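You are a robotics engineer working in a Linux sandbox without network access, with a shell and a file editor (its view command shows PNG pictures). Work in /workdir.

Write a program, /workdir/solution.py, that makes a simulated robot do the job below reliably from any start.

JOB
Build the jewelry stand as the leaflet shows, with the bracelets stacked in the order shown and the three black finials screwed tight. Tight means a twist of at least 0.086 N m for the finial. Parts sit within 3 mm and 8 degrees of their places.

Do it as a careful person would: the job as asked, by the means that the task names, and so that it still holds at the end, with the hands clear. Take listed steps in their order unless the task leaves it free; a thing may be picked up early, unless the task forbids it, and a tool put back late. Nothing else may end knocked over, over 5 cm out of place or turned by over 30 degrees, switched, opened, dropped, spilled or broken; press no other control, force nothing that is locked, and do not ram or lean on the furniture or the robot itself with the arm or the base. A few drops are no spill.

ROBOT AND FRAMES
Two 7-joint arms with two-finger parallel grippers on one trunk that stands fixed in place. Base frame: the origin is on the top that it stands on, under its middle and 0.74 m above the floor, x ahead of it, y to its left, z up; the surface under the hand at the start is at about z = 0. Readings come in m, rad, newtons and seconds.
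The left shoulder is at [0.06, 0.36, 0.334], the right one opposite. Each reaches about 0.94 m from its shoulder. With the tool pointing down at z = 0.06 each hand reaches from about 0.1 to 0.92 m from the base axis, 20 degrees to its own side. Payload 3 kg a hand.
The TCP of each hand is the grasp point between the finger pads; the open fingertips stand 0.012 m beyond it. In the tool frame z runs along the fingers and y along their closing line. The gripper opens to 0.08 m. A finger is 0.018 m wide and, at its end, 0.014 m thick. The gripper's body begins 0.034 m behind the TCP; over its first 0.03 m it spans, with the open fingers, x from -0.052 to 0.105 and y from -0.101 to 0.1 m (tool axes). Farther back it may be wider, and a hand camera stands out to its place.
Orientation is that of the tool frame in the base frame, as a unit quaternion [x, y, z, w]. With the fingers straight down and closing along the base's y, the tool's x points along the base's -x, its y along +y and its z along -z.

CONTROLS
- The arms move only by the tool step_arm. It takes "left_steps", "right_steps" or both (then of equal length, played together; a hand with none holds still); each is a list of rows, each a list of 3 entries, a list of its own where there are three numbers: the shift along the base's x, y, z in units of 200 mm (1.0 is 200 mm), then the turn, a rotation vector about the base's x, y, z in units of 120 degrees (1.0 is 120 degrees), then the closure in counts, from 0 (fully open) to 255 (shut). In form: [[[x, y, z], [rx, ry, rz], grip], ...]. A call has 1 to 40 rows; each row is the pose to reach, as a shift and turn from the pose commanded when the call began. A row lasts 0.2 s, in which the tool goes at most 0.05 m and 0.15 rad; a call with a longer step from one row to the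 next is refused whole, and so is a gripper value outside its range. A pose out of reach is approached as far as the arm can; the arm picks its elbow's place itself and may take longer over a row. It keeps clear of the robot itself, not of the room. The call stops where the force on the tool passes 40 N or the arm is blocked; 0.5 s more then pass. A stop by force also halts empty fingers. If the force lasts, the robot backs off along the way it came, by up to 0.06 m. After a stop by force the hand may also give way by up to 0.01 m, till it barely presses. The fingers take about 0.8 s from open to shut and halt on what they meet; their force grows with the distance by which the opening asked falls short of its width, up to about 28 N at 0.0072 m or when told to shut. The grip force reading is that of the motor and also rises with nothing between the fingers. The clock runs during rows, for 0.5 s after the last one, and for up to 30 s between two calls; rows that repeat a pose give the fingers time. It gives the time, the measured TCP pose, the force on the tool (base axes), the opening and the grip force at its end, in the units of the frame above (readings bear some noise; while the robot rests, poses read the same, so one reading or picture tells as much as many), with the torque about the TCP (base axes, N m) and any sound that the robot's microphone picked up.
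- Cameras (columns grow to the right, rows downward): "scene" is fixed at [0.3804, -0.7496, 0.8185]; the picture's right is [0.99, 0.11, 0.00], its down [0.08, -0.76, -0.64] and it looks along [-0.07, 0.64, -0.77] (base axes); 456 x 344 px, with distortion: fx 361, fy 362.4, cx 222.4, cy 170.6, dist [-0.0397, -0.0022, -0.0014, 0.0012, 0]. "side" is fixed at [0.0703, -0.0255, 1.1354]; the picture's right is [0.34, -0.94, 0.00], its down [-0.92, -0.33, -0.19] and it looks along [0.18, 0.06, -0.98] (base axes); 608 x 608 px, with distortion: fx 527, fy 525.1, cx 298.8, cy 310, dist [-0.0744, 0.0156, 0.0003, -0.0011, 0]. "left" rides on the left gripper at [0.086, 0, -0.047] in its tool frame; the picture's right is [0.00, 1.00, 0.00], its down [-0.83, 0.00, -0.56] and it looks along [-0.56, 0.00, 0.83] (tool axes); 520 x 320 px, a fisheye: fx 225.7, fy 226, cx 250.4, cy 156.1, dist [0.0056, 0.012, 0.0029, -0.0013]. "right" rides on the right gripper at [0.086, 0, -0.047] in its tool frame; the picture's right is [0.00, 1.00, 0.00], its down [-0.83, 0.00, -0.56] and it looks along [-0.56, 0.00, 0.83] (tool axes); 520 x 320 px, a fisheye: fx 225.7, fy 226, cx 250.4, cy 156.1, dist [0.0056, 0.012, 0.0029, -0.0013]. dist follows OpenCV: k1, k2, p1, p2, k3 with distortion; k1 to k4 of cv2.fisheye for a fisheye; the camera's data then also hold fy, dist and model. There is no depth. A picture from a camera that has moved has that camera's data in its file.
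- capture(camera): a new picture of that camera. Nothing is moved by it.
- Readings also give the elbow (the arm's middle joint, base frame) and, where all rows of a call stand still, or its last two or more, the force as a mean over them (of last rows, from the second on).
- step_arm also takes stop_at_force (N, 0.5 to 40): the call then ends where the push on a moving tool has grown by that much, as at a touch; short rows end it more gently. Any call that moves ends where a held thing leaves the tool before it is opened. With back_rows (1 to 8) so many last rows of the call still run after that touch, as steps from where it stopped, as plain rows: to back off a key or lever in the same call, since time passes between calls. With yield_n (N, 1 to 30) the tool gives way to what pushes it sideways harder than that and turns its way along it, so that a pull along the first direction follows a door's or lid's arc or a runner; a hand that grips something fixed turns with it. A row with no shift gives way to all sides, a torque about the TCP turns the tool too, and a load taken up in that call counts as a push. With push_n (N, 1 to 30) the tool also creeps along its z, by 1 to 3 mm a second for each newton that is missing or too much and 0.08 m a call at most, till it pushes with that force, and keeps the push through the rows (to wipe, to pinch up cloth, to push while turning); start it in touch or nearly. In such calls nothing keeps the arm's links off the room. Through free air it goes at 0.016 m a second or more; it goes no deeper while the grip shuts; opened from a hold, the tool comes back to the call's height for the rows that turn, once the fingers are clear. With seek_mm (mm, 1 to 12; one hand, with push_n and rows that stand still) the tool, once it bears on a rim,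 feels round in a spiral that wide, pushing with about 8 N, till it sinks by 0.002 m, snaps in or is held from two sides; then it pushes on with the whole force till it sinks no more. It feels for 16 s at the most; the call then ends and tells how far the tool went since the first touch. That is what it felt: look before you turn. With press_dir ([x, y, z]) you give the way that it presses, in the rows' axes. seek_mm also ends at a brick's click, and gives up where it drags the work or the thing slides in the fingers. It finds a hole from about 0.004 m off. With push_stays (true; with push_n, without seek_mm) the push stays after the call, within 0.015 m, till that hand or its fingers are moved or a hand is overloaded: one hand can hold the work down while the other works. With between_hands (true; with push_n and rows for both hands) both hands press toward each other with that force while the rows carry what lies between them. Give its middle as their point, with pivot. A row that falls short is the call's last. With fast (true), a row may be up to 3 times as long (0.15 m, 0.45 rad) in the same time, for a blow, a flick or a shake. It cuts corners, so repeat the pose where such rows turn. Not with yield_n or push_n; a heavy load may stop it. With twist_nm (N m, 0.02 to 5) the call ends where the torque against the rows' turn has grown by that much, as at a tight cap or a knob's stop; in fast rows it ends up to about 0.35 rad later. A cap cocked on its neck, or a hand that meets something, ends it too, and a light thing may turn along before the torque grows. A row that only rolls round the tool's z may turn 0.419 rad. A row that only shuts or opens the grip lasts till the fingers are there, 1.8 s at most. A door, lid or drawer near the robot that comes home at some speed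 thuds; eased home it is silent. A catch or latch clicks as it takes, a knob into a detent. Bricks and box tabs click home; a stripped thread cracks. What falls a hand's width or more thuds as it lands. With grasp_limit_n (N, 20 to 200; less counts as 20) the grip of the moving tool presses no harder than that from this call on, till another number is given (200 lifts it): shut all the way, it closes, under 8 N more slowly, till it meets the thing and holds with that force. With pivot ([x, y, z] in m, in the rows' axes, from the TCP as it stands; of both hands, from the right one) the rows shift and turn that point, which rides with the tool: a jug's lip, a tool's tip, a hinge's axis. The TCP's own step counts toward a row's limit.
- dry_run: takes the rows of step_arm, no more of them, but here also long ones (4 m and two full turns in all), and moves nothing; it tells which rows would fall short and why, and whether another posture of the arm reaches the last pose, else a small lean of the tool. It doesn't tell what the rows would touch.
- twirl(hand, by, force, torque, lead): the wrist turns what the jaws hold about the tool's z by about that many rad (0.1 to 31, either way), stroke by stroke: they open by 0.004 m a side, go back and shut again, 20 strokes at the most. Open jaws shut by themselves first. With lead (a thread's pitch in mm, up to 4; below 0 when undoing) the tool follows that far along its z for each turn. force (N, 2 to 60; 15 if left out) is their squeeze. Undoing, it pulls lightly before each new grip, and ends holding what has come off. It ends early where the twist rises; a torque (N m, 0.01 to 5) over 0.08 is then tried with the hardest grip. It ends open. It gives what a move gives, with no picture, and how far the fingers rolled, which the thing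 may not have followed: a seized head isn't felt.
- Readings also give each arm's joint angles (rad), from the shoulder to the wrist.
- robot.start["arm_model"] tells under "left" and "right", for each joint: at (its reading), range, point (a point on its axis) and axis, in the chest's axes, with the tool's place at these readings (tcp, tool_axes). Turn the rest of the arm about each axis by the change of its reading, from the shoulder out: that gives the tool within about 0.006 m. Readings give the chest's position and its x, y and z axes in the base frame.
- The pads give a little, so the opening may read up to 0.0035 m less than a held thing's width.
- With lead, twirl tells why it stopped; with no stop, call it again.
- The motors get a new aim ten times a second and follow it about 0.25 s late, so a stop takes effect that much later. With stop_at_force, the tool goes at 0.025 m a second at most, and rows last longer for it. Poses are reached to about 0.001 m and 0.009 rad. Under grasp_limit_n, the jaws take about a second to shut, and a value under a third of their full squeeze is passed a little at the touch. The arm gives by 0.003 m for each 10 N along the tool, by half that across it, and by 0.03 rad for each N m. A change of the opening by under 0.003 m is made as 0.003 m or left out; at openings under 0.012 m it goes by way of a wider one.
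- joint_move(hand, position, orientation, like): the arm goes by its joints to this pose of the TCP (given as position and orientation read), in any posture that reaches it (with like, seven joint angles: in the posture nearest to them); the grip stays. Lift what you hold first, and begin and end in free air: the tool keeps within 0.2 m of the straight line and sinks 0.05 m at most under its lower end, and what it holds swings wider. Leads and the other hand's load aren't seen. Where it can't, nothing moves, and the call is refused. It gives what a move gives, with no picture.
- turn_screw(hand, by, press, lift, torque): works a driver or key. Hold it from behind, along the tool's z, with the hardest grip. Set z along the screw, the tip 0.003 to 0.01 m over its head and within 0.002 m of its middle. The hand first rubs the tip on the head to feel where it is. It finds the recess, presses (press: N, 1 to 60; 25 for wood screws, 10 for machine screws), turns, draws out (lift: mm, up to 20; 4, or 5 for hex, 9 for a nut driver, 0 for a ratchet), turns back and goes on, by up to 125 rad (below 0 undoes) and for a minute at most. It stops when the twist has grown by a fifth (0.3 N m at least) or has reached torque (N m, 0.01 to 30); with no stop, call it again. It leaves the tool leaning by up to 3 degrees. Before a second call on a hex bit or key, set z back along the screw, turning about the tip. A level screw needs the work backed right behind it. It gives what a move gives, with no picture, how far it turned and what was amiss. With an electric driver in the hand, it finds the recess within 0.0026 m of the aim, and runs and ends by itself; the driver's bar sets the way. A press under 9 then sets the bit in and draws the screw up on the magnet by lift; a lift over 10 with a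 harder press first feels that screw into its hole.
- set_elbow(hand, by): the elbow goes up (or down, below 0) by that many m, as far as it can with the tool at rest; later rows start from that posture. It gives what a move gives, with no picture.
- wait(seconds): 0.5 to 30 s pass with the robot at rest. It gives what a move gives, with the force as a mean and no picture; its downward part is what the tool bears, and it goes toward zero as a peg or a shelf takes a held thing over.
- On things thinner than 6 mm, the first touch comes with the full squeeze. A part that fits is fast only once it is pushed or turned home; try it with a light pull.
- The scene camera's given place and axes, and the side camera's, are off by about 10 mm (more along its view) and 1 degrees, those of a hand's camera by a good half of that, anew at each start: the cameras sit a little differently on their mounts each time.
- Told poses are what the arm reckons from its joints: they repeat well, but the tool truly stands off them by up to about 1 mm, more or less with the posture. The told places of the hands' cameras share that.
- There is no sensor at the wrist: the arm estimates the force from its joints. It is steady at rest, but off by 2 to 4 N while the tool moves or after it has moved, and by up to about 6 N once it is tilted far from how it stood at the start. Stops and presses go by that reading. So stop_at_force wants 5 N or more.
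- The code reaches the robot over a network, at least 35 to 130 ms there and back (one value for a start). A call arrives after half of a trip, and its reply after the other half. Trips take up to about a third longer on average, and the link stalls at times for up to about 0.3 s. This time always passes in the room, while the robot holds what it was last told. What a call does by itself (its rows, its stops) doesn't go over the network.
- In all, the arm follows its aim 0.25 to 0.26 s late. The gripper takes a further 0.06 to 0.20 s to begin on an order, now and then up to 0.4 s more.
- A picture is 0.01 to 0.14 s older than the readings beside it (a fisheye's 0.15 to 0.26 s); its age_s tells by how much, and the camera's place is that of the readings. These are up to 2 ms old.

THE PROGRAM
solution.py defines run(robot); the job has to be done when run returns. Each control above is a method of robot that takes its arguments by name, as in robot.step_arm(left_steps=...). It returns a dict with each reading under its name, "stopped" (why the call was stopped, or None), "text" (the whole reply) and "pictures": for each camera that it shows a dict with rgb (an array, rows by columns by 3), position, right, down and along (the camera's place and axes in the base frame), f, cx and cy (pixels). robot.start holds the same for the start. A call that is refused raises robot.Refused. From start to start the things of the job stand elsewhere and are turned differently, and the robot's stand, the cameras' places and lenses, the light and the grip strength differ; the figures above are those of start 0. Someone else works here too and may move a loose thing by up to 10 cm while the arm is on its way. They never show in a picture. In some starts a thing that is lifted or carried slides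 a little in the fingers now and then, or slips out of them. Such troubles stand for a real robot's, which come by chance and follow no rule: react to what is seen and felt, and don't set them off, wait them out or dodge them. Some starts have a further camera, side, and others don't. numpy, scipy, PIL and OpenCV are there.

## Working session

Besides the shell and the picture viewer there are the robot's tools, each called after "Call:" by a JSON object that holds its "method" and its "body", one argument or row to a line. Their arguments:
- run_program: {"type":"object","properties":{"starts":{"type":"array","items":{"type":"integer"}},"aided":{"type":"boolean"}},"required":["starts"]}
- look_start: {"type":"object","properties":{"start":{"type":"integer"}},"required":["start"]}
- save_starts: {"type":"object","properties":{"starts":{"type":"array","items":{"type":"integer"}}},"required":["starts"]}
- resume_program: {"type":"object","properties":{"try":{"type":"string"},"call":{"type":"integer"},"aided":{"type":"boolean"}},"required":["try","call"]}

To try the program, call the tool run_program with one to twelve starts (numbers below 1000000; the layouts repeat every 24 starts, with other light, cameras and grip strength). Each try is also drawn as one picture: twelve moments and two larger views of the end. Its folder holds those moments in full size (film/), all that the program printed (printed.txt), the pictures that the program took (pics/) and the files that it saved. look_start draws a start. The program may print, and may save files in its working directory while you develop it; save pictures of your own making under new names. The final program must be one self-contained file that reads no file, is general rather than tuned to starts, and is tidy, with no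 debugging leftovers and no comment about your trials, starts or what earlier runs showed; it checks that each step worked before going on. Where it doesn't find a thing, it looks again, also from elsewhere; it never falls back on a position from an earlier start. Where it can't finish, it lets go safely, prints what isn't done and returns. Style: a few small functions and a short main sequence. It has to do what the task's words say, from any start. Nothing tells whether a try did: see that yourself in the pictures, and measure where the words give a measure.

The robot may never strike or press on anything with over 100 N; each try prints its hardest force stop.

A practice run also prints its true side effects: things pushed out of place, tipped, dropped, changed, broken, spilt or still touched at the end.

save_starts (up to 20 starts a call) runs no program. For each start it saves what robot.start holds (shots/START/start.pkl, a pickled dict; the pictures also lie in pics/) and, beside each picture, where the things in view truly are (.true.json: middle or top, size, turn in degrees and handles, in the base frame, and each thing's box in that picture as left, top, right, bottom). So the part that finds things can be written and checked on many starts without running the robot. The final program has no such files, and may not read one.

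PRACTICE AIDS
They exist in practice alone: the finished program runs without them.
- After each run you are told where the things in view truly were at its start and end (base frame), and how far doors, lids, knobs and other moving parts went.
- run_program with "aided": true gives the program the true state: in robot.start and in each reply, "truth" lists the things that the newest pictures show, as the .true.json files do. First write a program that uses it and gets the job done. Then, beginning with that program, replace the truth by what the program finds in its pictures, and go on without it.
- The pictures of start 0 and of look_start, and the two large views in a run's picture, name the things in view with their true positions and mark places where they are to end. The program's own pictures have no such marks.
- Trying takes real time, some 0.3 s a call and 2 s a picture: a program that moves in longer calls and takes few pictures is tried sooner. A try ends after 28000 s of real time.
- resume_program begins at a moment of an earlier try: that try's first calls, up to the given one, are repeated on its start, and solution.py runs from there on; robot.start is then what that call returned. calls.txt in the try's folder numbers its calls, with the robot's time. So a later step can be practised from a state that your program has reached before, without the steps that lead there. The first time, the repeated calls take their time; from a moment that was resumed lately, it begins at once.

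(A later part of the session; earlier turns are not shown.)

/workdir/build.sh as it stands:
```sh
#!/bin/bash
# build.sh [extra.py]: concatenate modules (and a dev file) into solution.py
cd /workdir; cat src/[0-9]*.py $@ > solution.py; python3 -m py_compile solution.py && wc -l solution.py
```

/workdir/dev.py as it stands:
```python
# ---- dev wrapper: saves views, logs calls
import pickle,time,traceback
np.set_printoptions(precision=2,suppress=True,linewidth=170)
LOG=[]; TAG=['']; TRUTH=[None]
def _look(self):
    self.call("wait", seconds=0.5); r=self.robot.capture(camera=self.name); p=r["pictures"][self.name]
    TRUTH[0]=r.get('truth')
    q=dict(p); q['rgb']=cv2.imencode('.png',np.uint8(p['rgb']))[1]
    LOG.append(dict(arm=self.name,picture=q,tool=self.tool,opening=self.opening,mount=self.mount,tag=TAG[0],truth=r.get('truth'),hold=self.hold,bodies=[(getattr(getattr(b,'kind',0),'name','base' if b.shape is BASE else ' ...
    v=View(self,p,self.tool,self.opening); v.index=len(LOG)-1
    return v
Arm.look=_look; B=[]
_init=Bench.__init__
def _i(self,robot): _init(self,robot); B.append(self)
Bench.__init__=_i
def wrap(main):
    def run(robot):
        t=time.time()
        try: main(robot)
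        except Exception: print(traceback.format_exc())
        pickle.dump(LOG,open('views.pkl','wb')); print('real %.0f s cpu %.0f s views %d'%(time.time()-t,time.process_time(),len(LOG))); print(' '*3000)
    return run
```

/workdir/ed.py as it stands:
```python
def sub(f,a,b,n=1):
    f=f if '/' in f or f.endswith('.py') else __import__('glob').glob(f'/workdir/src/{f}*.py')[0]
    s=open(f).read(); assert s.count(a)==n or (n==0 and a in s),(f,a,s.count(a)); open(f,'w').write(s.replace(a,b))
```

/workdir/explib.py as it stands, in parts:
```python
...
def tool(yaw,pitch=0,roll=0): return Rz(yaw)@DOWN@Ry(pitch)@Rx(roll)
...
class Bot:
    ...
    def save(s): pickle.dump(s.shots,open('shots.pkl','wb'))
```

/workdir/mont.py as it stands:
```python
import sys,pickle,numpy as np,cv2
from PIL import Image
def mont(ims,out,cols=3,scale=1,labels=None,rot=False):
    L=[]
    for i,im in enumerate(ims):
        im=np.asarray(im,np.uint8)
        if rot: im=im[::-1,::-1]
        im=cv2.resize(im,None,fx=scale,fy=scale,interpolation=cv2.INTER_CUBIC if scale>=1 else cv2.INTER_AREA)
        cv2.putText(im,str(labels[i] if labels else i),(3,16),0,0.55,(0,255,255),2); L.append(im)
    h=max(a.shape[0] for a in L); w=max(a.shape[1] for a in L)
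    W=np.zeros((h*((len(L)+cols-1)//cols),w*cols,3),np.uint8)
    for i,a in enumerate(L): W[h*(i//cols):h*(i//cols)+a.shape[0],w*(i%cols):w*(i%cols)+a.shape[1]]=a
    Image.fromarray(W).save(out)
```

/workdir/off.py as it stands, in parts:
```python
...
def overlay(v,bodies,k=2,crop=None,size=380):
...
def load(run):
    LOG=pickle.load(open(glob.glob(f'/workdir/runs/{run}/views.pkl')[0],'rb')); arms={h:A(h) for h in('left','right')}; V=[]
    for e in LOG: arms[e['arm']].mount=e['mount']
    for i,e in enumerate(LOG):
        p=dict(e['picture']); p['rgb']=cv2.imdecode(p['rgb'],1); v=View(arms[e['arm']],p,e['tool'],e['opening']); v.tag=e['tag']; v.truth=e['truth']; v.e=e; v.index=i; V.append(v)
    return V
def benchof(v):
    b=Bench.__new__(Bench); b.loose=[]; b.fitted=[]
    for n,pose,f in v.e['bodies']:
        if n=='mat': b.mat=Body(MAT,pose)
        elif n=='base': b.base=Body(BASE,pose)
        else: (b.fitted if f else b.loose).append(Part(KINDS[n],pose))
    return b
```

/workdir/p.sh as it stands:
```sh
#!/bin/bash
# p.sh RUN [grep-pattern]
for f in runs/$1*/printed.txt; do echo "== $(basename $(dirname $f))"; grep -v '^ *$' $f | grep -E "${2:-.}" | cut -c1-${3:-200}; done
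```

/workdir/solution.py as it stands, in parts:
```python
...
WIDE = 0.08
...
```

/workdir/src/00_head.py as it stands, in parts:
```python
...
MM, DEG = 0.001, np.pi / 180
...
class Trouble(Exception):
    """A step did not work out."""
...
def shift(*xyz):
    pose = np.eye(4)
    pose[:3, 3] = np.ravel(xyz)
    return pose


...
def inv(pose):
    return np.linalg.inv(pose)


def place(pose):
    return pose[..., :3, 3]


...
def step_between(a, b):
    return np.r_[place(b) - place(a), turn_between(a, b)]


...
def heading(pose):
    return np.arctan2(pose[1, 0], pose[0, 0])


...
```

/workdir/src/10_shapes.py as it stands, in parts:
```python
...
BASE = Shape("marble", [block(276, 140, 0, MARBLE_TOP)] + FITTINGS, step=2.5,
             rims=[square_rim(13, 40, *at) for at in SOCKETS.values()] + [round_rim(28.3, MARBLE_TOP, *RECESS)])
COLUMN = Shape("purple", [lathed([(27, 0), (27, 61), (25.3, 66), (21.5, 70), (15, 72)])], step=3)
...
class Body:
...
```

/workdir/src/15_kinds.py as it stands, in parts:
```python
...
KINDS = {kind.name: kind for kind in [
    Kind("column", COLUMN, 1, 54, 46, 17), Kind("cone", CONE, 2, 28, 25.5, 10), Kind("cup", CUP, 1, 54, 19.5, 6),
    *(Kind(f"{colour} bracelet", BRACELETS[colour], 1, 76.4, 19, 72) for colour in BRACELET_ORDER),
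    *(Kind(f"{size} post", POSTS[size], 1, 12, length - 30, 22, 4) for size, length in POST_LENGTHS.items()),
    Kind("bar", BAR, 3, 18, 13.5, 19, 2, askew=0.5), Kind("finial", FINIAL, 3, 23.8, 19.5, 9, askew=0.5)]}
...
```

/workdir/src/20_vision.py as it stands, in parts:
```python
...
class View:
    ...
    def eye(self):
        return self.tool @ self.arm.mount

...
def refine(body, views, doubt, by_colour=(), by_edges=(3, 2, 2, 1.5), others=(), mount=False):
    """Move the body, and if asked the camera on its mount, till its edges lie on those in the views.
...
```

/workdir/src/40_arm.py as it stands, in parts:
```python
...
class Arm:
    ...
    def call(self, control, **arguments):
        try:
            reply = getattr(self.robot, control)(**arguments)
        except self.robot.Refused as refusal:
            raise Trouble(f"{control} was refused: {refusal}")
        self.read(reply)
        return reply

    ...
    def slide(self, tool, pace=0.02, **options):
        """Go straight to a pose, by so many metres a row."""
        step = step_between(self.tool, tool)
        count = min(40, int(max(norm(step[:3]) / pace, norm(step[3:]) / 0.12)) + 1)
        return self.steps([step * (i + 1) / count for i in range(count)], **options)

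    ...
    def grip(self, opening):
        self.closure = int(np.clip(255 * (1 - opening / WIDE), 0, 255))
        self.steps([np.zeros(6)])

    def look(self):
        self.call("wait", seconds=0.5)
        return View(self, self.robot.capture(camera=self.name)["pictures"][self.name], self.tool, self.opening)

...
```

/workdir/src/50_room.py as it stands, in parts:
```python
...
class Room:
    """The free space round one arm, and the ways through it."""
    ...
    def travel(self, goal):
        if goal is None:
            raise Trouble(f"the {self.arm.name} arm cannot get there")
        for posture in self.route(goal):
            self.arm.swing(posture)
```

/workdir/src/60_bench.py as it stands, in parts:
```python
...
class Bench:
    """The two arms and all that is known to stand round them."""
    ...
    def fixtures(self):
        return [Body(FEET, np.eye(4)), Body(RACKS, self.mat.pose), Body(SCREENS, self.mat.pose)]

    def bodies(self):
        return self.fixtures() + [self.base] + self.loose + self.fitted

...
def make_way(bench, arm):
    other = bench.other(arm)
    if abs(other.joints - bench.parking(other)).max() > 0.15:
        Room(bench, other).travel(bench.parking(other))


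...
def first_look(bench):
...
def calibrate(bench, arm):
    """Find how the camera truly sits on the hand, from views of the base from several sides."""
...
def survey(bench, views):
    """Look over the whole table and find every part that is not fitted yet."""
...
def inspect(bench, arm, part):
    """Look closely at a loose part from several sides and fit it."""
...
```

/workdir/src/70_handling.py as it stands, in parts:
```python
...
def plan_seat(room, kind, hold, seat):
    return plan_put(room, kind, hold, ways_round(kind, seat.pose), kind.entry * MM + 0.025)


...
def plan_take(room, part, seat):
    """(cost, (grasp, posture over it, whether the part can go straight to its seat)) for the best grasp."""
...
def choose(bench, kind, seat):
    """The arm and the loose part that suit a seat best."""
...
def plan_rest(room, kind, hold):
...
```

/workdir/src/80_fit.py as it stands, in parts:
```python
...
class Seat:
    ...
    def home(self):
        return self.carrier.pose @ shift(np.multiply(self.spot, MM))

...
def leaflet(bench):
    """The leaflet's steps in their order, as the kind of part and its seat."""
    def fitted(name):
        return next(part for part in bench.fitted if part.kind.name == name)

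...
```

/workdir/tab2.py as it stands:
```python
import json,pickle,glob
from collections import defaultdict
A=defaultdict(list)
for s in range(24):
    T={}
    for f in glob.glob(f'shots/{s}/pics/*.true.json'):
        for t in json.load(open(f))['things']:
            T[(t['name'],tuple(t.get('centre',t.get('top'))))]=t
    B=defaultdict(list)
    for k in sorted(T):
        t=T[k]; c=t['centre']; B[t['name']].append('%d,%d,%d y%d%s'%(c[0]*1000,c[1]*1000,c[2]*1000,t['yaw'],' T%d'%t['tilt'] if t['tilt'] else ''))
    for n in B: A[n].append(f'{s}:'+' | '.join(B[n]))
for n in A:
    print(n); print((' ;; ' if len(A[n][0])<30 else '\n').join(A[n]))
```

View /workdir/start0/pics/000_scene.png

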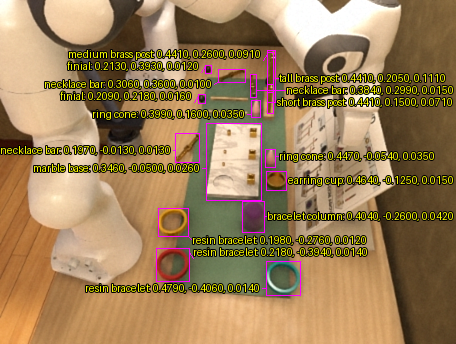

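```bash
cd /workdir && cat t3.py fake.py off.py && python3 tab2.py | cut -c1-260 | head -30
```

```text
from fake import *
import io,contextlib
for n in map(int,sys.argv[1:]):
    r,b=setup(n); t=time.time(); out=[]
    for name,seat in leaflet(b):
        k=KINDS[name]; ps=[p for p in b.loose if p.kind is k]
        if not ps: continue
        p=ps[0]; o=name[:4]
        try:
          with contextlib.redirect_stdout(io.StringIO()):
            arm,p=choose(b,k,seat); o+=arm.name[0].upper(); make_way(b,arm)
            for i in range(3):
                g,q,direct=plan_take(Room(b,arm,p),p,seat)[1] or Room(b,arm).travel(None); arm.grip(g.opening); Room(b,arm).travel(q); arm.slide(g.tool); arm.load,arm.hold=p,g.hold; arm.grip(k.width*MM); arm.slide(g.hover)
                pit=round(np.arcsin(g.tool[2,0])/DEG); o+=('p%d'%pit if pit else '')+('o%d'%(g.hold[0,3]*1000) if k.name=='bar' and abs(g.hold[0,3])>.012 else '')+('w%d'%(g.opening*1000) if g.opening>(k.width+14)*MM else '')
                room=Room(b,arm)
                pose,q=plan_seat(room,k,g.hold,seat)[1] if direct else plan_rest(room,k,g.hold)
                room.travel(q); h=arm.tool; arm.slide(pose@inv(g.hold)); arm.load=None; arm.grip(min(.08,k.width*MM+.01)); arm.slide(h if direct else shift(.03*Z)@h)
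                if direct: break
                o+='[%d,%d l%d]'%(*p.middle[:2]*1000,lean(p.pose)/DEG); p.pose=shift(*p.middle[:2],b.ground(p.middle))@turn(heading(p.pose)*Z)
        except Trouble as e: o+=' !!%s %s load %s gap %.1f'%(e,p.middle*1000,bool(arm.load),Room(b,arm).gap(arm.joints)*1000); arm.load=None
        p.pose=seat.pose; b.loose.remove(p); b.fitted.append(p)
        if len(o)>5: out.append(o)
    print(n,'sim %.0f cpu %.0f'%(r.t,time.time()-t),*out,flush=True)
# kinematic stand-in for the robot, for planning tests
from off import *
import json
class Fake:
    class Refused(Exception): pass
    def __init__(s,n):
        s.start=pickle.load(open(f'/workdir/shots/{n}/start.pkl','rb')); s.L={h:Linkage(s.start['arm_model'][h],s.start['chest position']) for h in('left','right')}
        s.q={h:np.array(s.start[h+'_joint angles']) for h in s.L}; s.w={h:.08 for h in s.L}; s.t=0; s.n=0; s.minw=0
    def rep(s):
        r={'stopped':None,'text':''}; s.n+=1
        for h in s.L:
            T=s.L[h].frames(s.q[h])[2][0]; r.update({h+'_position':place(T),h+'_orientation':Rotation.from_matrix(T[:3,:3]).as_quat(),h+'_joint angles':s.q[h],h+'_ft_force':[0,0,0],h+'_gripper_width':s.w[h]})
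        return r
    def wait(s,seconds): s.t+=seconds; return s.rep()
    def capture(s,camera): return s.start
    def joint_move(s,hand,position,orientation,like): s.t+=1+1.28*abs(like-s.q[hand]).max(); s.q[hand]=np.array(like); return s.rep()
    def step_arm(s,**k):
        for h in s.L:
            T=s.L[h].frames(s.q[h])[2][0]
            for a,b,g in k.get(h+'_steps',[]):
                s.q[h]=s.L[h].followed(s.q[h],nudged(T,np.r_[np.multiply(a,.2),np.multiply(b,120*DEG)]),1)[-1]; s.w[h]=max(s.minw,.08*(1-g/255)); s.t+=.2
                if s.L[h].slack(s.q[h])<0: print('!! joint limit',h)
        s.t+=.5; return s.rep()
def truth(n):
    T={}
    for f in glob.glob(f'/workdir/shots/{n}/pics/*.true.json'):
        for t in json.load(open(f))['things']: T[(t['name'],tuple(t['centre']))]=t
    return list(T.values())
def setup(n):
    r=Fake(n); b=Bench(r); cols=list(BRACELET_ORDER)
    for t in truth(n):
        nm=t['name']; R=turn(t['yaw']*DEG*Z); c=np.array(t['centre'])
        if nm=='marble base': b.base=Body(BASE,shift(c)@R@shift(-BASE.middle)); continue
        k=KINDS[cols.pop()+' bracelet' if nm=='resin bracelet' else nm.replace('brass ','') if 'post' in nm else nm.split()[-1]]
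        if k.name=='tall post': b.mat=Body(MAT,shift(c[0]-.085,c[1]-.255,0))
        if t['tilt']>12: R=R@turn(t['tilt']*DEG*X)
        p=Part(k,shift(c)@R@shift(-k.shape.middle)); b.loose.append(p)
    for a in b.arms:
        a.slide(shift(-0.02, 0, 0.38 - a.tool[2, 3]) @ a.tool, 0.04); a.slide(shift(0.37, a.tool[1, 3], 0.36) @ downward(0, 34 * DEG), 0.04)
    return r,b
import glob,pickle,time,sys
exec(''.join(open(f).read() for f in sorted(glob.glob('/workdir/src/[0-8]*.py'))))
from mont import mont
np.set_printoptions(precision=1,suppress=True,linewidth=170)
class A:
    def __init__(s,n): s.name=n; s.mount=np.array([[0,-.827,-.5622,.0858],[1,0,0,0],[0,-.5622,.827,-.0472],[0,0,0,1]])
def oldviews(run,arms):
    V=[]
    for p in pickle.load(open(f'/workdir/runs/{run}/shots.pkl','rb')):
        h=p['cam']
        if h not in arms: continue
        T=shift(p['read'][h+'_position']); T[:3,:3]=Rotation.from_quat(p['read'][h+'_orientation']).as_matrix()
        V.append(View(arms[h],p,T,p['read'][h+'_gripper_width']))
    return V
def overlay(v,bodies,k=2,crop=None,size=380):
    im=cv2.resize(np.uint8(v.picture['rgb']),None,fx=k,fy=k,interpolation=cv2.INTER_CUBIC)
    for b in bodies:
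        P=carried(b.pose,b.shape.edges_seen(carried(inv(b.pose),place(v.eye)),False)[0]); P=P[v.sees(P)]
        for u in ((v.pixels(P)+.5)*k-.5).round().astype(int): im[u[1],u[0]]=(0,0,255) if k<3 else (0,255,255)
    if crop is not None:
        uv=v.pixels(crop.skin).clip([0,0],[520,320]); c=(uv.min(0)+uv.max(0))*k/2; r=int((np.ptp(uv,axis=0).max()/2+10)*k)
        im=cv2.resize(cv2.getRectSubPix(im,(2*r,2*r),tuple(map(float,c))),(size,size),interpolation=cv2.INTER_AREA)
    return im
def load(run):
    LOG=pickle.load(open(glob.glob(f'/workdir/runs/{run}/views.pkl')[0],'rb')); arms={h:A(h) for h in('left','right')}; V=[]
    for e in LOG: arms[e['arm']].mount=e['mount']
    for i,e in enumerate(LOG):
        p=dict(e['picture']); p['rgb']=cv2.imdecode(p['rgb'],1); v=View(arms[e['arm']],p,e['tool'],e['opening']); v.tag=e['tag']; v.truth=e['truth']; v.e=e; v.index=i; V.append(v)
    return V
def benchof(v):
    b=Bench.__new__(Bench); b.loose=[]; b.fitted=[]
    for n,pose,f in v.e['bodies']:
        if n=='mat': b.mat=Body(MAT,pose)
        elif n=='base': b.base=Body(BASE,pose)
        else: (b.fitted if f else b.loose).append(Part(KINDS[n],pose))
    return b
bracelet column
0:404,-260,42 y-34 ;; 1:460,-202,42 y9 ;; 2:456,-270,42 y-21 ;; 3:394,-161,42 y121 ;; 4:423,-175,42 y-4 ;; 5:467,-212,42 y108 ;; 6:407,-121,42 y178 ;; 7:386,-198,42 y130 ;; 8:402,-10,42 y86 ;; 9:466,-196,42 y-87 ;; 10:414,-319,42 y-96 ;; 11:441,-288,42 y105 ;;
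earring cup
0:464,-125,15 y-90 ;; 1:464,-125,15 y-90 ;; 2:464,-125,15 y-90 ;; 3:464,-25,15 y-90 ;; 4:464,-25,15 y-90 ;; 5:464,-125,15 y-90 ;; 6:389,-1,15 y-123 ;; 7:308,-198,15 y0 ;; 8:416,172,15 y169 ;; 9:460,-80,15 y-2 ;; 10:377,-233,15 y18 ;; 11:467,-142,15 y-93 ;; 12:
finial
0:209,218,16 y-105 T28 | 213,393,12 y94
1:257,198,18 y93 | 332,395,12 y177
2:210,149,16 y-3 T30 | 249,99,18 y96
3:409,437,18 y40 | 461,442,18 y-85
4:249,305,18 y-166 | 405,343,18 y148
5:328,363,12 y-161 | 401,207,18 y66
6:193,550,12 y11 | 379,472,18 y-80
7:385,354,18 y-159 | 489,239,18 y67
8:260,642,12 y-116 | 440,487,18 y-3
9:226,388,12 y-73 | 295,247,18 y78
10:188,99,18 y150 | 372,255,18 y169
11:364,256,18 y115 | 380,132,18 y151
12:210,99,16 y-46 T30 | 378,389,12 y131
13:317,447,18 y-126 | 398,483,12 y-86
14:226,120,18 y-107 | 339,504,12 y37
15:238,397,12 y34 | 435,365,12 y-5 T90
16:287,448,15 y-148 T24 | 489,318,18 y-78
17:199,333,12 y-15 | 243,81,18 y111
18:210,491,16 y79 T27 | 432,511,18 y-136
19:199,334,12 y-52 | 313,302,18 y174
20:204,461,12 y-52 | 227,604,12 y160
21:205,586,12 y41 | 476,422,18 y-78
22:288,405,12 y-92 | 488,206,18 y-22
23:151,216,12 y-173 | 195,59,18 y82
marble base
```

```bash
cd /workdir && python3 - <<'EOF'
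from ed import sub
sub('20','others=(), mount=False):','others=(), mount=False, axes=np.eye(4)):')
sub('20',"""    stiffness = np.diag(np.r_[np.multiply(doubt, [MM] * 3 + [DEG] * 3), [0.02 if mount else 1e-7] * 6] ** -2.0)
""","""    spread = np.r_[np.multiply(doubt, [MM] * 3 + [DEG] * 3), [0.02 if mount else 1e-7] * 6]
    stiffness = np.kron(np.eye(4), axes[:3, :3]) / spread
    stiffness = stiffness @ stiffness.T
""")
sub('20',"""            axes = view.tool[:3, :3]
            rows.append(np.c_[rate, np.cross(points - place(body.pose), rate),
                              -rate @ axes, -np.cross(points - place(view.eye), rate) @ axes])""",
"""            rows.append(np.c_[rate, np.cross(points - place(body.pose), rate), -rate @ view.tool[:3, :3],
                              -np.cross(points - place(view.eye), rate) @ view.tool[:3, :3]])""")
sub('20',"about the base's axes.","about the given axes.")
EOF
cat > src/82_work.py <<'EOF'
# ------------------------------------------------------------------ doing it

def sight_load(bench, arm):
    """Take a view, and fit how the held part sits in the fingers."""
    part, view = arm.load, arm.look()
    if arm.opening < part.kind.width * MM - 6 * MM:
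        raise Trouble(f"the {part.kind.name} is not in the fingers")
    before = arm.hold
    fit = refine(part, [view], [2, 0.5, 0.5, 0.2, 2, 0.2], (6, 4), (3, 2, 1.5), bench.bodies(), axes=arm.tool)
    arm.hold = inv(arm.tool) @ part.pose
    print("  hold v%d fit %.2f w %.1f" % (view.index, fit, arm.opening / MM), step_between(before, arm.hold) / ([MM] * 3 + [DEG] * 3))
    return view


def take(bench, arm, part, seat):
    """Pick a loose part up. Tells whether it is held so that it can go straight to its seat."""
    inspect(bench, arm, part)
    plan = plan_take(Room(bench, arm, part), part, seat)[1]
    if plan is None:
        raise Trouble(f"the {part.kind.name} cannot be gripped where it lies")
    grasp, posture, direct = plan
    arm.grip(grasp.opening)
    Room(bench, arm).travel(posture)
    seen = Body(part.shape, part.pose)
    fit = refine(seen, [arm.look()], [1, 1, 0.1, 0.1, 0.1, 0.1], (), (2, 2, 1.5), [b for b in bench.bodies() if b is not part])
    print("  hover fit %.2f" % fit, (seen.middle - part.middle) / MM, "pitch %.0f" % (np.arcsin(grasp.tool[2, 0]) / DEG), direct)
    if fit < 0.3:
        raise Trouble(f"the {part.kind.name} has moved")
    r = arm.slide(grasp.tool, 4 * MM, stop_at_force=12)
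    arm.grip(0)
    print("  gripped", r["stopped"], step_between(grasp.tool, arm.tool) / ([MM] * 3 + [DEG] * 3), arm.force, arm.opening)
    arm.load, arm.hold = part, inv(arm.tool) @ grasp.tool @ grasp.hold
    arm.slide(shift(0.055 * Z) @ grasp.tool, 6 * MM)
    sight_load(bench, arm)
    return direct


def let_go(arm, rise):
    arm.load = None
    arm.grip(min(WIDE, arm.opening + 0.012))
    arm.slide(shift(rise * Z) @ arm.tool, 0.008)


def put_in(bench, arm, seat):
    """Bring the held part to its seat, and lower it till it is home."""
    part, kind, room, views = arm.load, arm.load.kind, Room(bench, arm), []
    plan = plan_seat(room, kind, arm.hold, seat)[1]
    if plan is None:
        raise Trouble(f"the {kind.name} cannot be brought to its seat")
    way = inv(seat.pose) @ plan[0]
    room.travel(plan[1])

    def over(height, x=0, y=0):
        return seat.pose @ shift(height * MM * Z) @ way @ inv(arm.hold) @ shift(x * MM, y * MM, 0)

    for height in (12, 3, 3):
        views.append(sight_load(bench, arm))
        before = seat.pose
        fit = refine(seat.carrier, views, [1, 1, 0.3, 0.02, 0.02, 0.1] if seat.carrier.shape in (BASE, COLUMN) else [0.5, 0.5, 0.3, 1, 1, 2], (), (3, 2, 1.5), bench.bodies())
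        print("  seat fit %.2f" % fit, step_between(before, seat.pose) / ([MM] * 3 + [DEG] * 3))
        arm.slide(over(kind.entry + height), 4 * MM)
    for x, y in [(0, 0), (0.8, 0), (-0.8, 0), (0, 0.8), (0, -0.8), (1.6, 0), (-1.6, 0)]:
        if x or y:
            arm.slide(over(kind.entry + 3, x, y), 2 * MM)
        r = arm.slide(over(-4 * (not seat.short), x, y), 1.2 * MM, stop_at_force=7)
        left = (inv(seat.pose) @ part.pose)[2, 3] / MM
        print("  peck", x, y, "left %.1f" % left, arm.force, r["stopped"] and r["stopped"][:40], place(inv(over(0)) @ arm.tool) / MM)
        arm.look()
        if left < kind.entry / 3 or kind.name == "finial":
            return
    raise Trouble(f"the {kind.name} does not go in")


def fit(bench, kind, seat):
    arm, part = choose(bench, kind, seat)
    print(kind.name, arm.name, part.middle / MM)
    make_way(bench, arm)
    if not take(bench, arm, part, seat):
        room = Room(bench, arm)
        pose, posture = plan_rest(room, kind, arm.hold)
        room.travel(posture)
        arm.slide(pose @ inv(arm.hold), 3 * MM, stop_at_force=7)
        let_go(arm, 0.06)
        return False
    put_in(bench, arm, seat)
    if kind.name == "finial":
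        for _ in range(2):
            r = arm.call("twirl", hand=arm.name, by=31, force=15, torque=0.12, lead=0.8)
            print("  twirl", r["stopped"], r["text"][:400], place(inv(seat.pose) @ part.pose) / MM)
            arm.look()
            if r["stopped"]: break
    let_go(arm, 0.05)
    bench.loose.remove(part)
    bench.fitted.append(part)
    if seat.short: part.pose = seat.home
    arm.look()
    return True


EOF
cat > e3.py <<'EOF'
@wrap
def run(robot):
    bench=Bench(robot); TAG[0]='first'; first_look(bench); TAG[0]='cal'
    views=[v for arm in bench.arms for v in calibrate(bench,arm)]
    TAG[0]='survey'; survey(bench,views)
    for name,seat in leaflet(bench):
        TAG[0]=name
        for i in range(3):
            if fit(bench,KINDS[name],seat): break
EOF
python3 - <<'EOF'
from ed import sub
sub('60','''        print("%s %.2f %.2f" % (kind.name, score, found[-1][0] / (score + 1e-9)), (part.middle * 1000).round())\n''','')
sub('60','''    print(np.array([f[0] for f in fits]) * 100)\n''','')
EOF
./build.sh dev.py e3.py; python3 t3.py 4 9 11 19 22
```

```text
1257 solution.py
4 sim 277 cpu 24 coneLp22 coneLp-29 tealRp44 mediLp22 shorLp22 barLp12 barLp33 barLo-49[255,-209 l0] finiLp-29[275,-170 l0]
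9 sim 253 cpu 26 coneLp-22 yellRp22[375,-289 l0] tealRp44 mediLp22 barLo-47w33 !!the left arm has no clear way [252.6  26.5  70. ] load True gap 0.5 finiLp44[395,330 l0]
11 sim 236 cpu 23 yellRp33[395,-340 l0] tealRp22 mediLp22 barRp22
19 sim 296 cpu 25 yellRp44[375,-300 l0] tealRp44 mediLp22 shorLp22 barLp33 barL[275,-259 l0] barRo25[415,-360 l0] finiLp22[395,380 l0] finiLp44[395,380 l0]
22 sim 255 cpu 23 coneRp-12 yellRp-22[375,-289 l0] tealRp33 mediLp22 barLp12 barLp44 finiLp-22[255,-269 l0]
```

Call:
{"method": "run_program", "body": {
  "starts": [11,4],
  "aided": true
}}

```text
start 11: the program ran to its end; ended at 263 s after 198 calls; force stops 0; side effects: none; picture: runs/008_start11/film.png
truly, at the start (base frame, m): marble base middle [0.346, -0.1, 0.026], turned -90.0 degrees; bracelet column middle [0.441, -0.288, 0.042], turned 105.0 degrees; resin bracelet middle [0.286, -0.43, 0.014], turned -90.0 degrees; resin bracelet middle [0.257, -0.322, 0.014], turned 44.0 degrees; resin bracelet middle [0.46, -0.401, 0.014], turned 151.0 degrees; ring cone middle [0.467, 0.039, 0.035], turned -55.0 degrees; ring cone middle [0.462, -0.215, 0.035], turned 113.0 degrees; earring cup middle [0.467, -0.142, 0.015], turned -93.0 degrees; tall brass post middle [0.441, 0.155, 0.111], turned -90.0 degrees; necklace bar middle [0.237, 0.03, 0.015], turned 105.0 degrees; medium brass post middle [0.441, 0.21, 0.091], turned -90.0 degrees; necklace bar middle [0.334, 0.153, 0.023], turned -90.0 degrees; short brass post middle [0.441, 0.1, 0.071], turned -90.0 degrees; necklace bar middle [0.226, 0.208, 0.017], turned -40.0 degrees; finial middle [0.364, 0.256, 0.018], turned 115.0 degrees; finial middle [0.38, 0.132, 0.018], turned 151.0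 degrees
truly, at the end (base frame, m): marble base middle [0.346, -0.1, 0.026], turned -90.0 degrees; bracelet column middle [0.32, -0.012, 0.06], turned 155.0 degrees; resin bracelet middle [0.349, -0.404, 0.014], turned -89.0 degrees; resin bracelet middle [0.257, -0.322, 0.014], turned 44.0 degrees; resin bracelet middle [0.46, -0.401, 0.014], turned 151.0 degrees; ring cone middle [0.314, -0.136, 0.053], turned 38.0 degrees; ring cone middle [0.314, -0.088, 0.053], turned 129.0 degrees; earring cup middle [0.318, -0.198, 0.027], turned -18.0 degrees; tall brass post middle [0.441, 0.155, 0.111], turned -90.0 degrees; necklace bar middle [0.237, 0.03, 0.015], turned 105.0 degrees; medium brass post middle [0.441, 0.21, 0.091], turned -90.0 degrees; necklace bar middle [0.334, 0.153, 0.023], turned -90.0 degrees; short brass post middle [0.441, 0.1, 0.071], turned -90.0 degrees; necklace bar middle [0.226, 0.208, 0.017], turned -40.0 degrees; finial middle [0.364, 0.256, 0.018], turned 115.0 degrees; finial middle [0.38, 0.132, 0.018], turned 151.0 degrees

start 4: the program ran to its end; ended at 149 s after 97 calls; force stops 1, the hardest at 167 N; side effects: jewels leaflet is still touched; picture: runs/008_start4/film.png
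truly, at the start (base frame, m): marble base middle [0.346, 0.05, 0.026], turned -90.0 degrees; bracelet column middle [0.423, -0.175, 0.042], turned -4.0 degrees; resin bracelet middle [0.202, -0.307, 0.012], turned -153.0 degrees; resin bracelet middle [0.233, -0.191, 0.014], turned 156.0 degrees; resin bracelet middle [0.408, -0.314, 0.014], turned 140.0 degrees; ring cone middle [0.479, 0.26, 0.035], turned -148.0 degrees; ring cone middle [0.466, 0.195, 0.035], turned 0.0 degrees; earring cup middle [0.464, -0.025, 0.015], turned -90.0 degrees; tall brass post middle [0.441, 0.305, 0.111], turned -90.0 degrees; necklace bar middle [0.316, 0.48, 0.012], turned 145.0 degrees; medium brass post middle [0.441, 0.36, 0.091], turned -90.0 degrees; necklace bar middle [0.48, 0.357, 0.015], turned 101.0 degrees; short brass post middle [0.441, 0.25, 0.071], turned -90.0 degrees; necklace bar middle [0.328, 0.354, 0.02], turned -59.0 degrees; finial middle [0.405, 0.343, 0.018], turned 148.0 degrees; finial middle [0.249, 0.305, 0.018], turned -166.0 degrees
truly, at the end (base frame, m): marble base middle [0.346, 0.05, 0.026], turned -90.0 degrees; bracelet column middle [0.423, -0.175, 0.042], turned -4.0 degrees; resin bracelet middle [0.202, -0.307, 0.012], turned -153.0 degrees; resin bracelet middle [0.233, -0.191, 0.014], turned 156.0 degrees; resin bracelet middle [0.408, -0.314, 0.014], turned 140.0 degrees; ring cone middle [0.479, 0.26, 0.035], turned -148.0 degrees; ring cone middle [0.314, 0.062, 0.053], turned -1.0 degrees; earring cup middle [0.464, -0.025, 0.015], turned -90.0 degrees; tall brass post middle [0.441, 0.305, 0.111], turned -90.0 degrees; necklace bar middle [0.316, 0.48, 0.012], turned 145.0 degrees; medium brass post middle [0.441, 0.36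, 0.091], turned -90.0 degrees; necklace bar middle [0.48, 0.357, 0.015], turned 101.0 degrees; short brass post middle [0.441, 0.25, 0.071], turned -90.0 degrees; necklace bar middle [0.328, 0.354, 0.02], turned -59.0 degrees; finial middle [0.405, 0.343, 0.018], turned 148.0 degrees; finial middle [0.249, 0.305, 0.018], turned -166.0 degrees
```

```bash
cd /workdir && ./p.sh 008; tail -8 runs/008_start4/calls.txt | cut -c1-400
```

```text
== 008_start11
calibrated left 0.823236283667873 [ 79.83  -3.49 -42.41] [ 346.37 -100.58   26.69] 0.020376544794701468
calibrated right 0.8064474675384672 [ 89.11  -9.37 -51.42] [346.49 -99.66  25.65] 0.06735805824830882
[0.   1.   0.   0.23 1.   0.91 0.97 0.   0.17]
cone right [ 461.67 -214.45   38.84]
  settle cone fit 0.75 lean 0.3 off flat 0.9 [ 462.44 -215.     35.43]
  hover fit 0.84 [0.1  0.2  0.01] pitch 12 True
  gripped None [-0.25 -0.24  0.21 -0.29  0.16 -0.05] [0.3 2.6 0.5] 0.0267
  hold v19 fit 0.86 w 26.7 [ 0.33 -0.16 -0.36 -0.01  1.07 -0.  ]
  hold v20 fit 0.78 w 26.7 [ 0.37  0.01 -0.26  0.03  0.38  0.01]
  seat fit 0.82 [ 0.13  0.15  0.18  0.   -0.    0.01]
  hold v21 fit 0.90 w 26.7 [ 0.14 -0.05 -0.2   0.04 -0.02  0.01]
  seat fit 0.77 [ 0.06 -0.    0.1   0.01 -0.    0.01]
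  hold v22 fit 0.92 w 26.7 [-0.02 -0.05 -0.14  0.05 -0.21  0.01]
  seat fit 0.77 [-0.02 -0.04 -0.03  0.01 -0.    0.01]
  peck 0 0 left 0.7 [0.7 2.  0.6] stopped in row 14 (right hand): the forc [-0.04  0.27 -0.7 ]
cone right [467.16  38.6   37.65]
  settle cone fit 0.81 lean 0.6 off flat 0.9 [467.53  39.36  35.3 ]
  hover fit 0.83 [-0.03 -0.12  0.01] pitch -0 True
  gripped None [-0.09 -0.26  0.54  0.06  0.22 -0.2 ] [-0.4  2.1  1.1] 0.0267
  hold v28 fit 0.86 w 26.7 [ 0.78 -0.33 -0.3  -0.01  0.1   0.  ]
  hold v29 fit 0.85 w 26.7 [ 0.3  -0.04 -0.25 -0.01  0.29  0.  ]
  seat fit 0.78 [-0.3  -0.21  0.14 -0.   -0.    0.04]
  hold v30 fit 0.92 w 26.7 [ 0.18  0.02 -0.22  0.    0.05  0.  ]
  seat fit 0.73 [-0.1  -0.05  0.08  0.   -0.   -0.04]
  hold v31 fit 0.86 w 26.7 [ 0.15 -0.03 -0.17  0.    0.03  0.  ]
  seat fit 0.71 [ 0.04  0.06  0.07  0.   -0.   -0.02]
  peck 0 0 left 0.4 [-0.7  0.4  0.2] stopped in row 13 (right hand): the forc [-0.14 -0.13 -0.44]
column right [ 443.16 -289.47   38.6 ]
  settle column fit 0.77 lean 0.2 off flat 0.6 [ 441.21 -288.04   41.16]
  hover fit 0.82 [ 0.04 -0.33  0.  ] pitch -0 True
  gripped None [-0.    0.05  0.42  0.1   0.13  0.07] [0.1 0.8 1.3] 0.0539
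  hold v37 fit 0.72 w 53.9 [-0.24 -0.05 -0.09  0.02 -0.67 -0.  ]
  hold v38 fit 0.74 w 53.9 [-0.07 -0.03 -0.17 -0.   -0.02 -0.  ]
  seat fit 0.82 [ 1.24  0.33 -0.46 -0.    0.   -0.03]
  hold v39 fit 0.76 w 53.9 [-0.01 -0.02 -0.1   0.01 -0.02 -0.  ]
  seat fit 0.82 [ 0.02  0.08 -0.1   0.    0.    0.01]
  hold v40 fit 0.71 w 53.9 [ 0.12  0.   -0.03  0.01  0.11 -0.  ]
  seat fit 0.82 [-0.06 -0.1  -0.    0.    0.    0.  ]
  peck 0 0 left 0.4 [-0.9  0.5  1.6] stopped in row 20 (right hand): the forc [-0.17 -0.19 -0.39]
cup right [ 467.97 -142.05   16.67]
  settle cup fit 0.60 lean 0.3 off flat 0.8 [ 467.62 -141.87   15.26]
  hover fit 0.75 [-0.3  -0.06  0.01] pitch -0 True
  gripped None [-0.08  0.01 -0.19 -0.36 -0.02  0.06] [-1.5  0.9  0.8] 0.0532
  hold v46 fit 0.69 w 53.2 [-0.11 -0.06 -0.24 -0.01 -0.61 -0.  ]
  hold v47 fit 0.69 w 53.2 [ 0.08 -0.06 -0.   -0.02  0.08  0.  ]
  seat fit 0.72 [-1.8  -0.08  0.34  0.   -0.   -0.  ]
  hold v48 fit 0.68 w 53.2 [-0.02 -0.01 -0.04  0.01 -0.03  0.  ]
  seat fit 0.74 [-0.07 -0.12  0.11  0.   -0.    0.03]
  hold v49 fit 0.69 w 53.2 [ 0.18 -0.05 -0.07 -0.01  0.05 -0.  ]
  seat fit 0.75 [ 0.01 -0.04 -0.01  0.   -0.01  0.01]
  peck 0 0 left -0.5 [0.8 1.1 1.9] stopped in row 11 (right hand): the forc [-0.25  0.61  0.47]
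red bracelet right [ 285.95 -430.34   16.39]
  settle red bracelet fit 0.39 lean 0.5 off flat 2.3 [ 285.96 -430.68   15.54]
  hover fit 0.09 [0.19 0.32 0.  ] pitch 22 False
Traceback (most recent call last):
  File "solution.py", line 1245, in run
    try: main(robot)
         ~~~~^^^^^^^
  File "solution.py", line 1257, in run
    if fit(bench,KINDS[name],seat): break
       ~~~^^^^^^^^^^^^^^^^^^^^^^^^
  File "solution.py", line 1205, in fit
    if not take(bench, arm, part, seat):
           ~~~~^^^^^^^^^^^^^^^^^^^^^^^^
  File "solution.py", line 1155, in take
    raise Trouble(f"the {part.kind.name} has moved")
<run_path>.Trouble: the red bracelet has moved
real 220 s cpu 35 s views 55
== 008_start4
calibrated left 0.7945386263475277 [ 95.18   6.71 -55.06] [346.13  49.65  26.56] 0.082310484822559
calibrated right 0.8230661436510543 [ 84.16  -2.32 -53.81] [345.79  49.76  26.15] 0.12026568997414115
[ 0.    1.    0.    0.35  1.    1.    0.74 -0.06  0.  ]
cone left [466.25 194.84  37.25]
  settle cone fit 0.90 lean 0.4 off flat 2.9 [466.15 194.91  37.26]
  hover fit 0.67 [ 0.03  0.68 -0.  ] pitch -0 True
  gripped None [-0.15 -0.24 -0.16  0.17 -0.19  0.04] [ 0.6 -0.4  0.9] 0.0252
  hold v19 fit 0.83 w 25.2 [ 0.67  0.1  -0.03 -0.02 -0.25  0.  ]
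  hold v20 fit 0.89 w 24.8 [ 0.02  0.01  0.02 -0.03 -0.22 -0.  ]
  seat fit 0.76 [ 1.06  0.35  0.72  0.   -0.   -0.2 ]
  hold v21 fit 0.88 w 24.8 [-0.09  0.02  0.01 -0.02 -0.12 -0.  ]
  seat fit 0.79 [-0.07  0.09  0.16 -0.   -0.   -0.07]
  hold v22 fit 0.82 w 24.8 [-0.05 -0.01  0.02 -0.01 -0.11  0.  ]
  seat fit 0.75 [ 0.02  0.07  0.02 -0.01 -0.   -0.05]
  peck 0 0 left 1.4 [-1.9 -0.5  2.2] stopped in row 13 (left hand): the force [ 0.67 -0.35 -1.43]
cone left [479.32 260.1   37.16]
  settle cone fit 0.82 lean 0.4 off flat 2.5 [479.23 260.03  36.9 ]
Traceback (most recent call last):
  File "solution.py", line 1245, in run
    try: main(robot)
         ~~~~^^^^^^^
  File "solution.py", line 1257, in run
    if fit(bench,KINDS[name],seat): break
       ~~~^^^^^^^^^^^^^^^^^^^^^^^^
  File "solution.py", line 1205, in fit
    if not take(bench, arm, part, seat):
           ~~~~^^^^^^^^^^^^^^^^^^^^^^^^
  File "solution.py", line 1150, in take
    Room(bench, arm).travel(posture)
    ~~~~~~~~~~~~~~~~~~~~~~~^^^^^^^^^
  File "solution.py", line 722, in travel
    self.arm.swing(posture)
    ~~~~~~~~~~~~~~^^^^^^^^^
  File "solution.py", line 576, in swing
    raise Trouble(f"the {self.name} arm stopped on its way: {reply['stopped']}")
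<run_path>.Trouble: the left arm stopped on its way: stopped (left hand): the force on the tool passed its limit at 167 N (the readings are from after the stop); the commanded pose is now the measured
real 114 s cpu 28 s views 27
90 138.1 s wait
91 138.2 s capture
92 139.4 s step_arm
93 140.5 s wait
94 140.6 s capture
95 142.3 s step_arm
96 147.1 s joint_move
97 148.5 s joint_move
```

View /workdir/runs/008_start4/film.png

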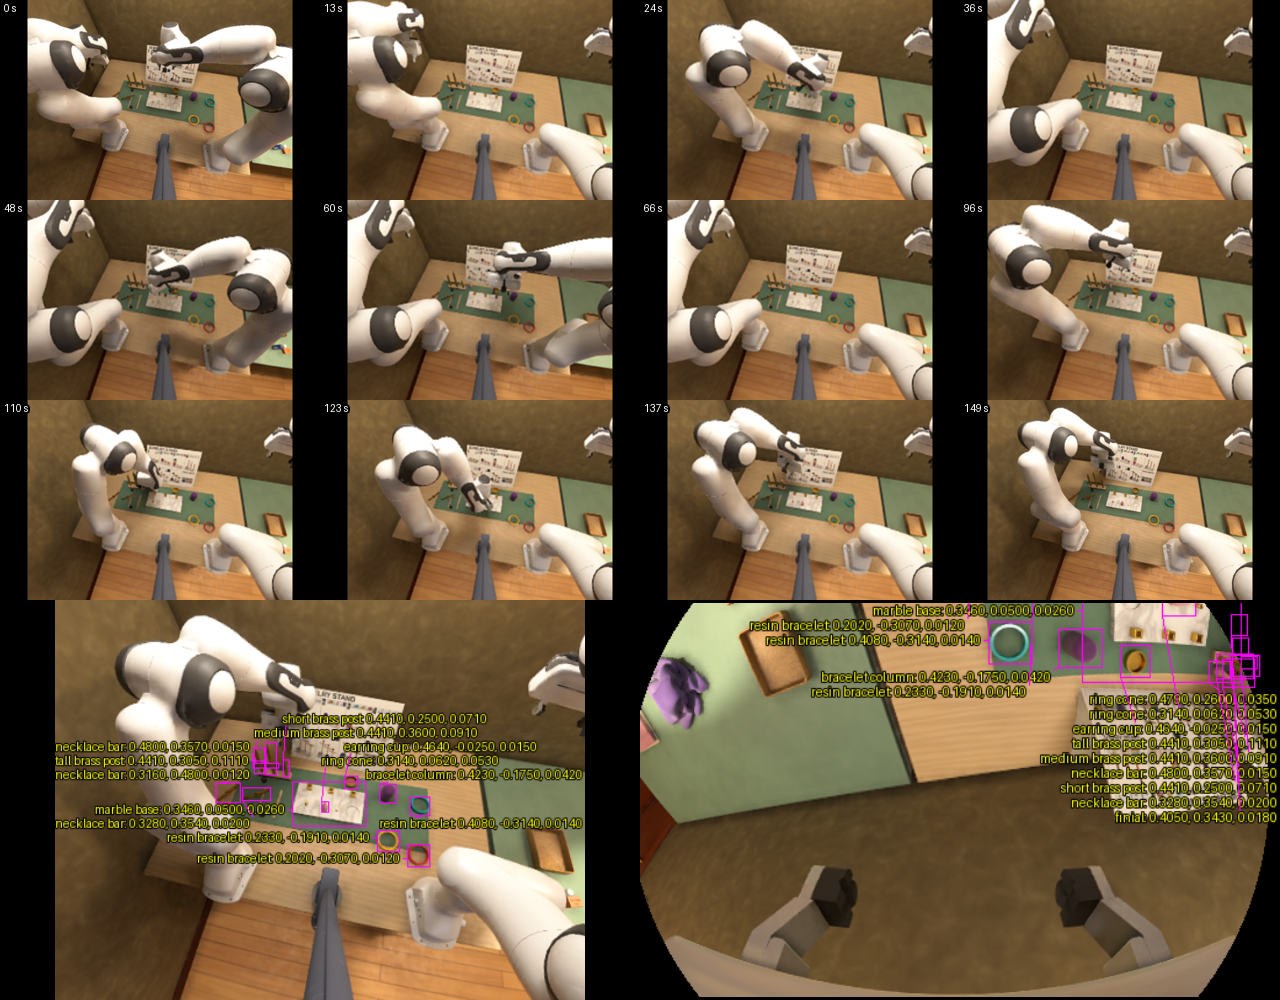

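```bash
cd /workdir && ls runs/008_start4 runs/008_start4/film; cat > t5.py <<'EOF'
from off import *
V=load('008_start4'); b=benchof(V[-1])
print(b.mat.middle*1000, heading(b.mat.pose)/DEG)
for v in V[-3:]: print(place(v.tool)*1000, v.tool[:3,2],v.tool[:3,0])
ims=[overlay(V[i],b.fixtures()+[b.mat],2) for i in (0,1,3,4,13,14,25,26)]
from PIL import Image
Image.fromarray(np.vstack([np.hstack(ims[i:i+2]) for i in (0,2,4,6)])).resize((1560,1920)).save('/tmp/a.png')
EOF
python3 t5.py
```

```text
runs/008_start4:
calls.txt
film
film.png
pics
printed.txt
solution.py
views.pkl

runs/008_start4/film:
00_0s.png
01_13s.png
02_24s.png
03_36s.png
04_48s.png
05_60s.png
06_66s.png
07_96s.png
08_110s.png
09_123s.png
10_137s.png
11_149s.png
[356.4  49.6   2.5] -0.034271821906161584
[315.   61.3 101.4] [-0.  0. -1.] [-0.7  0.7  0. ]
[488.8 200.  166.9] [-0.4  0.1 -0.9] [-0.9  0.2  0.4]
[511.9 297.  166.9] [-0.4  0.1 -0.9] [-0.9  0.2  0.4]
```

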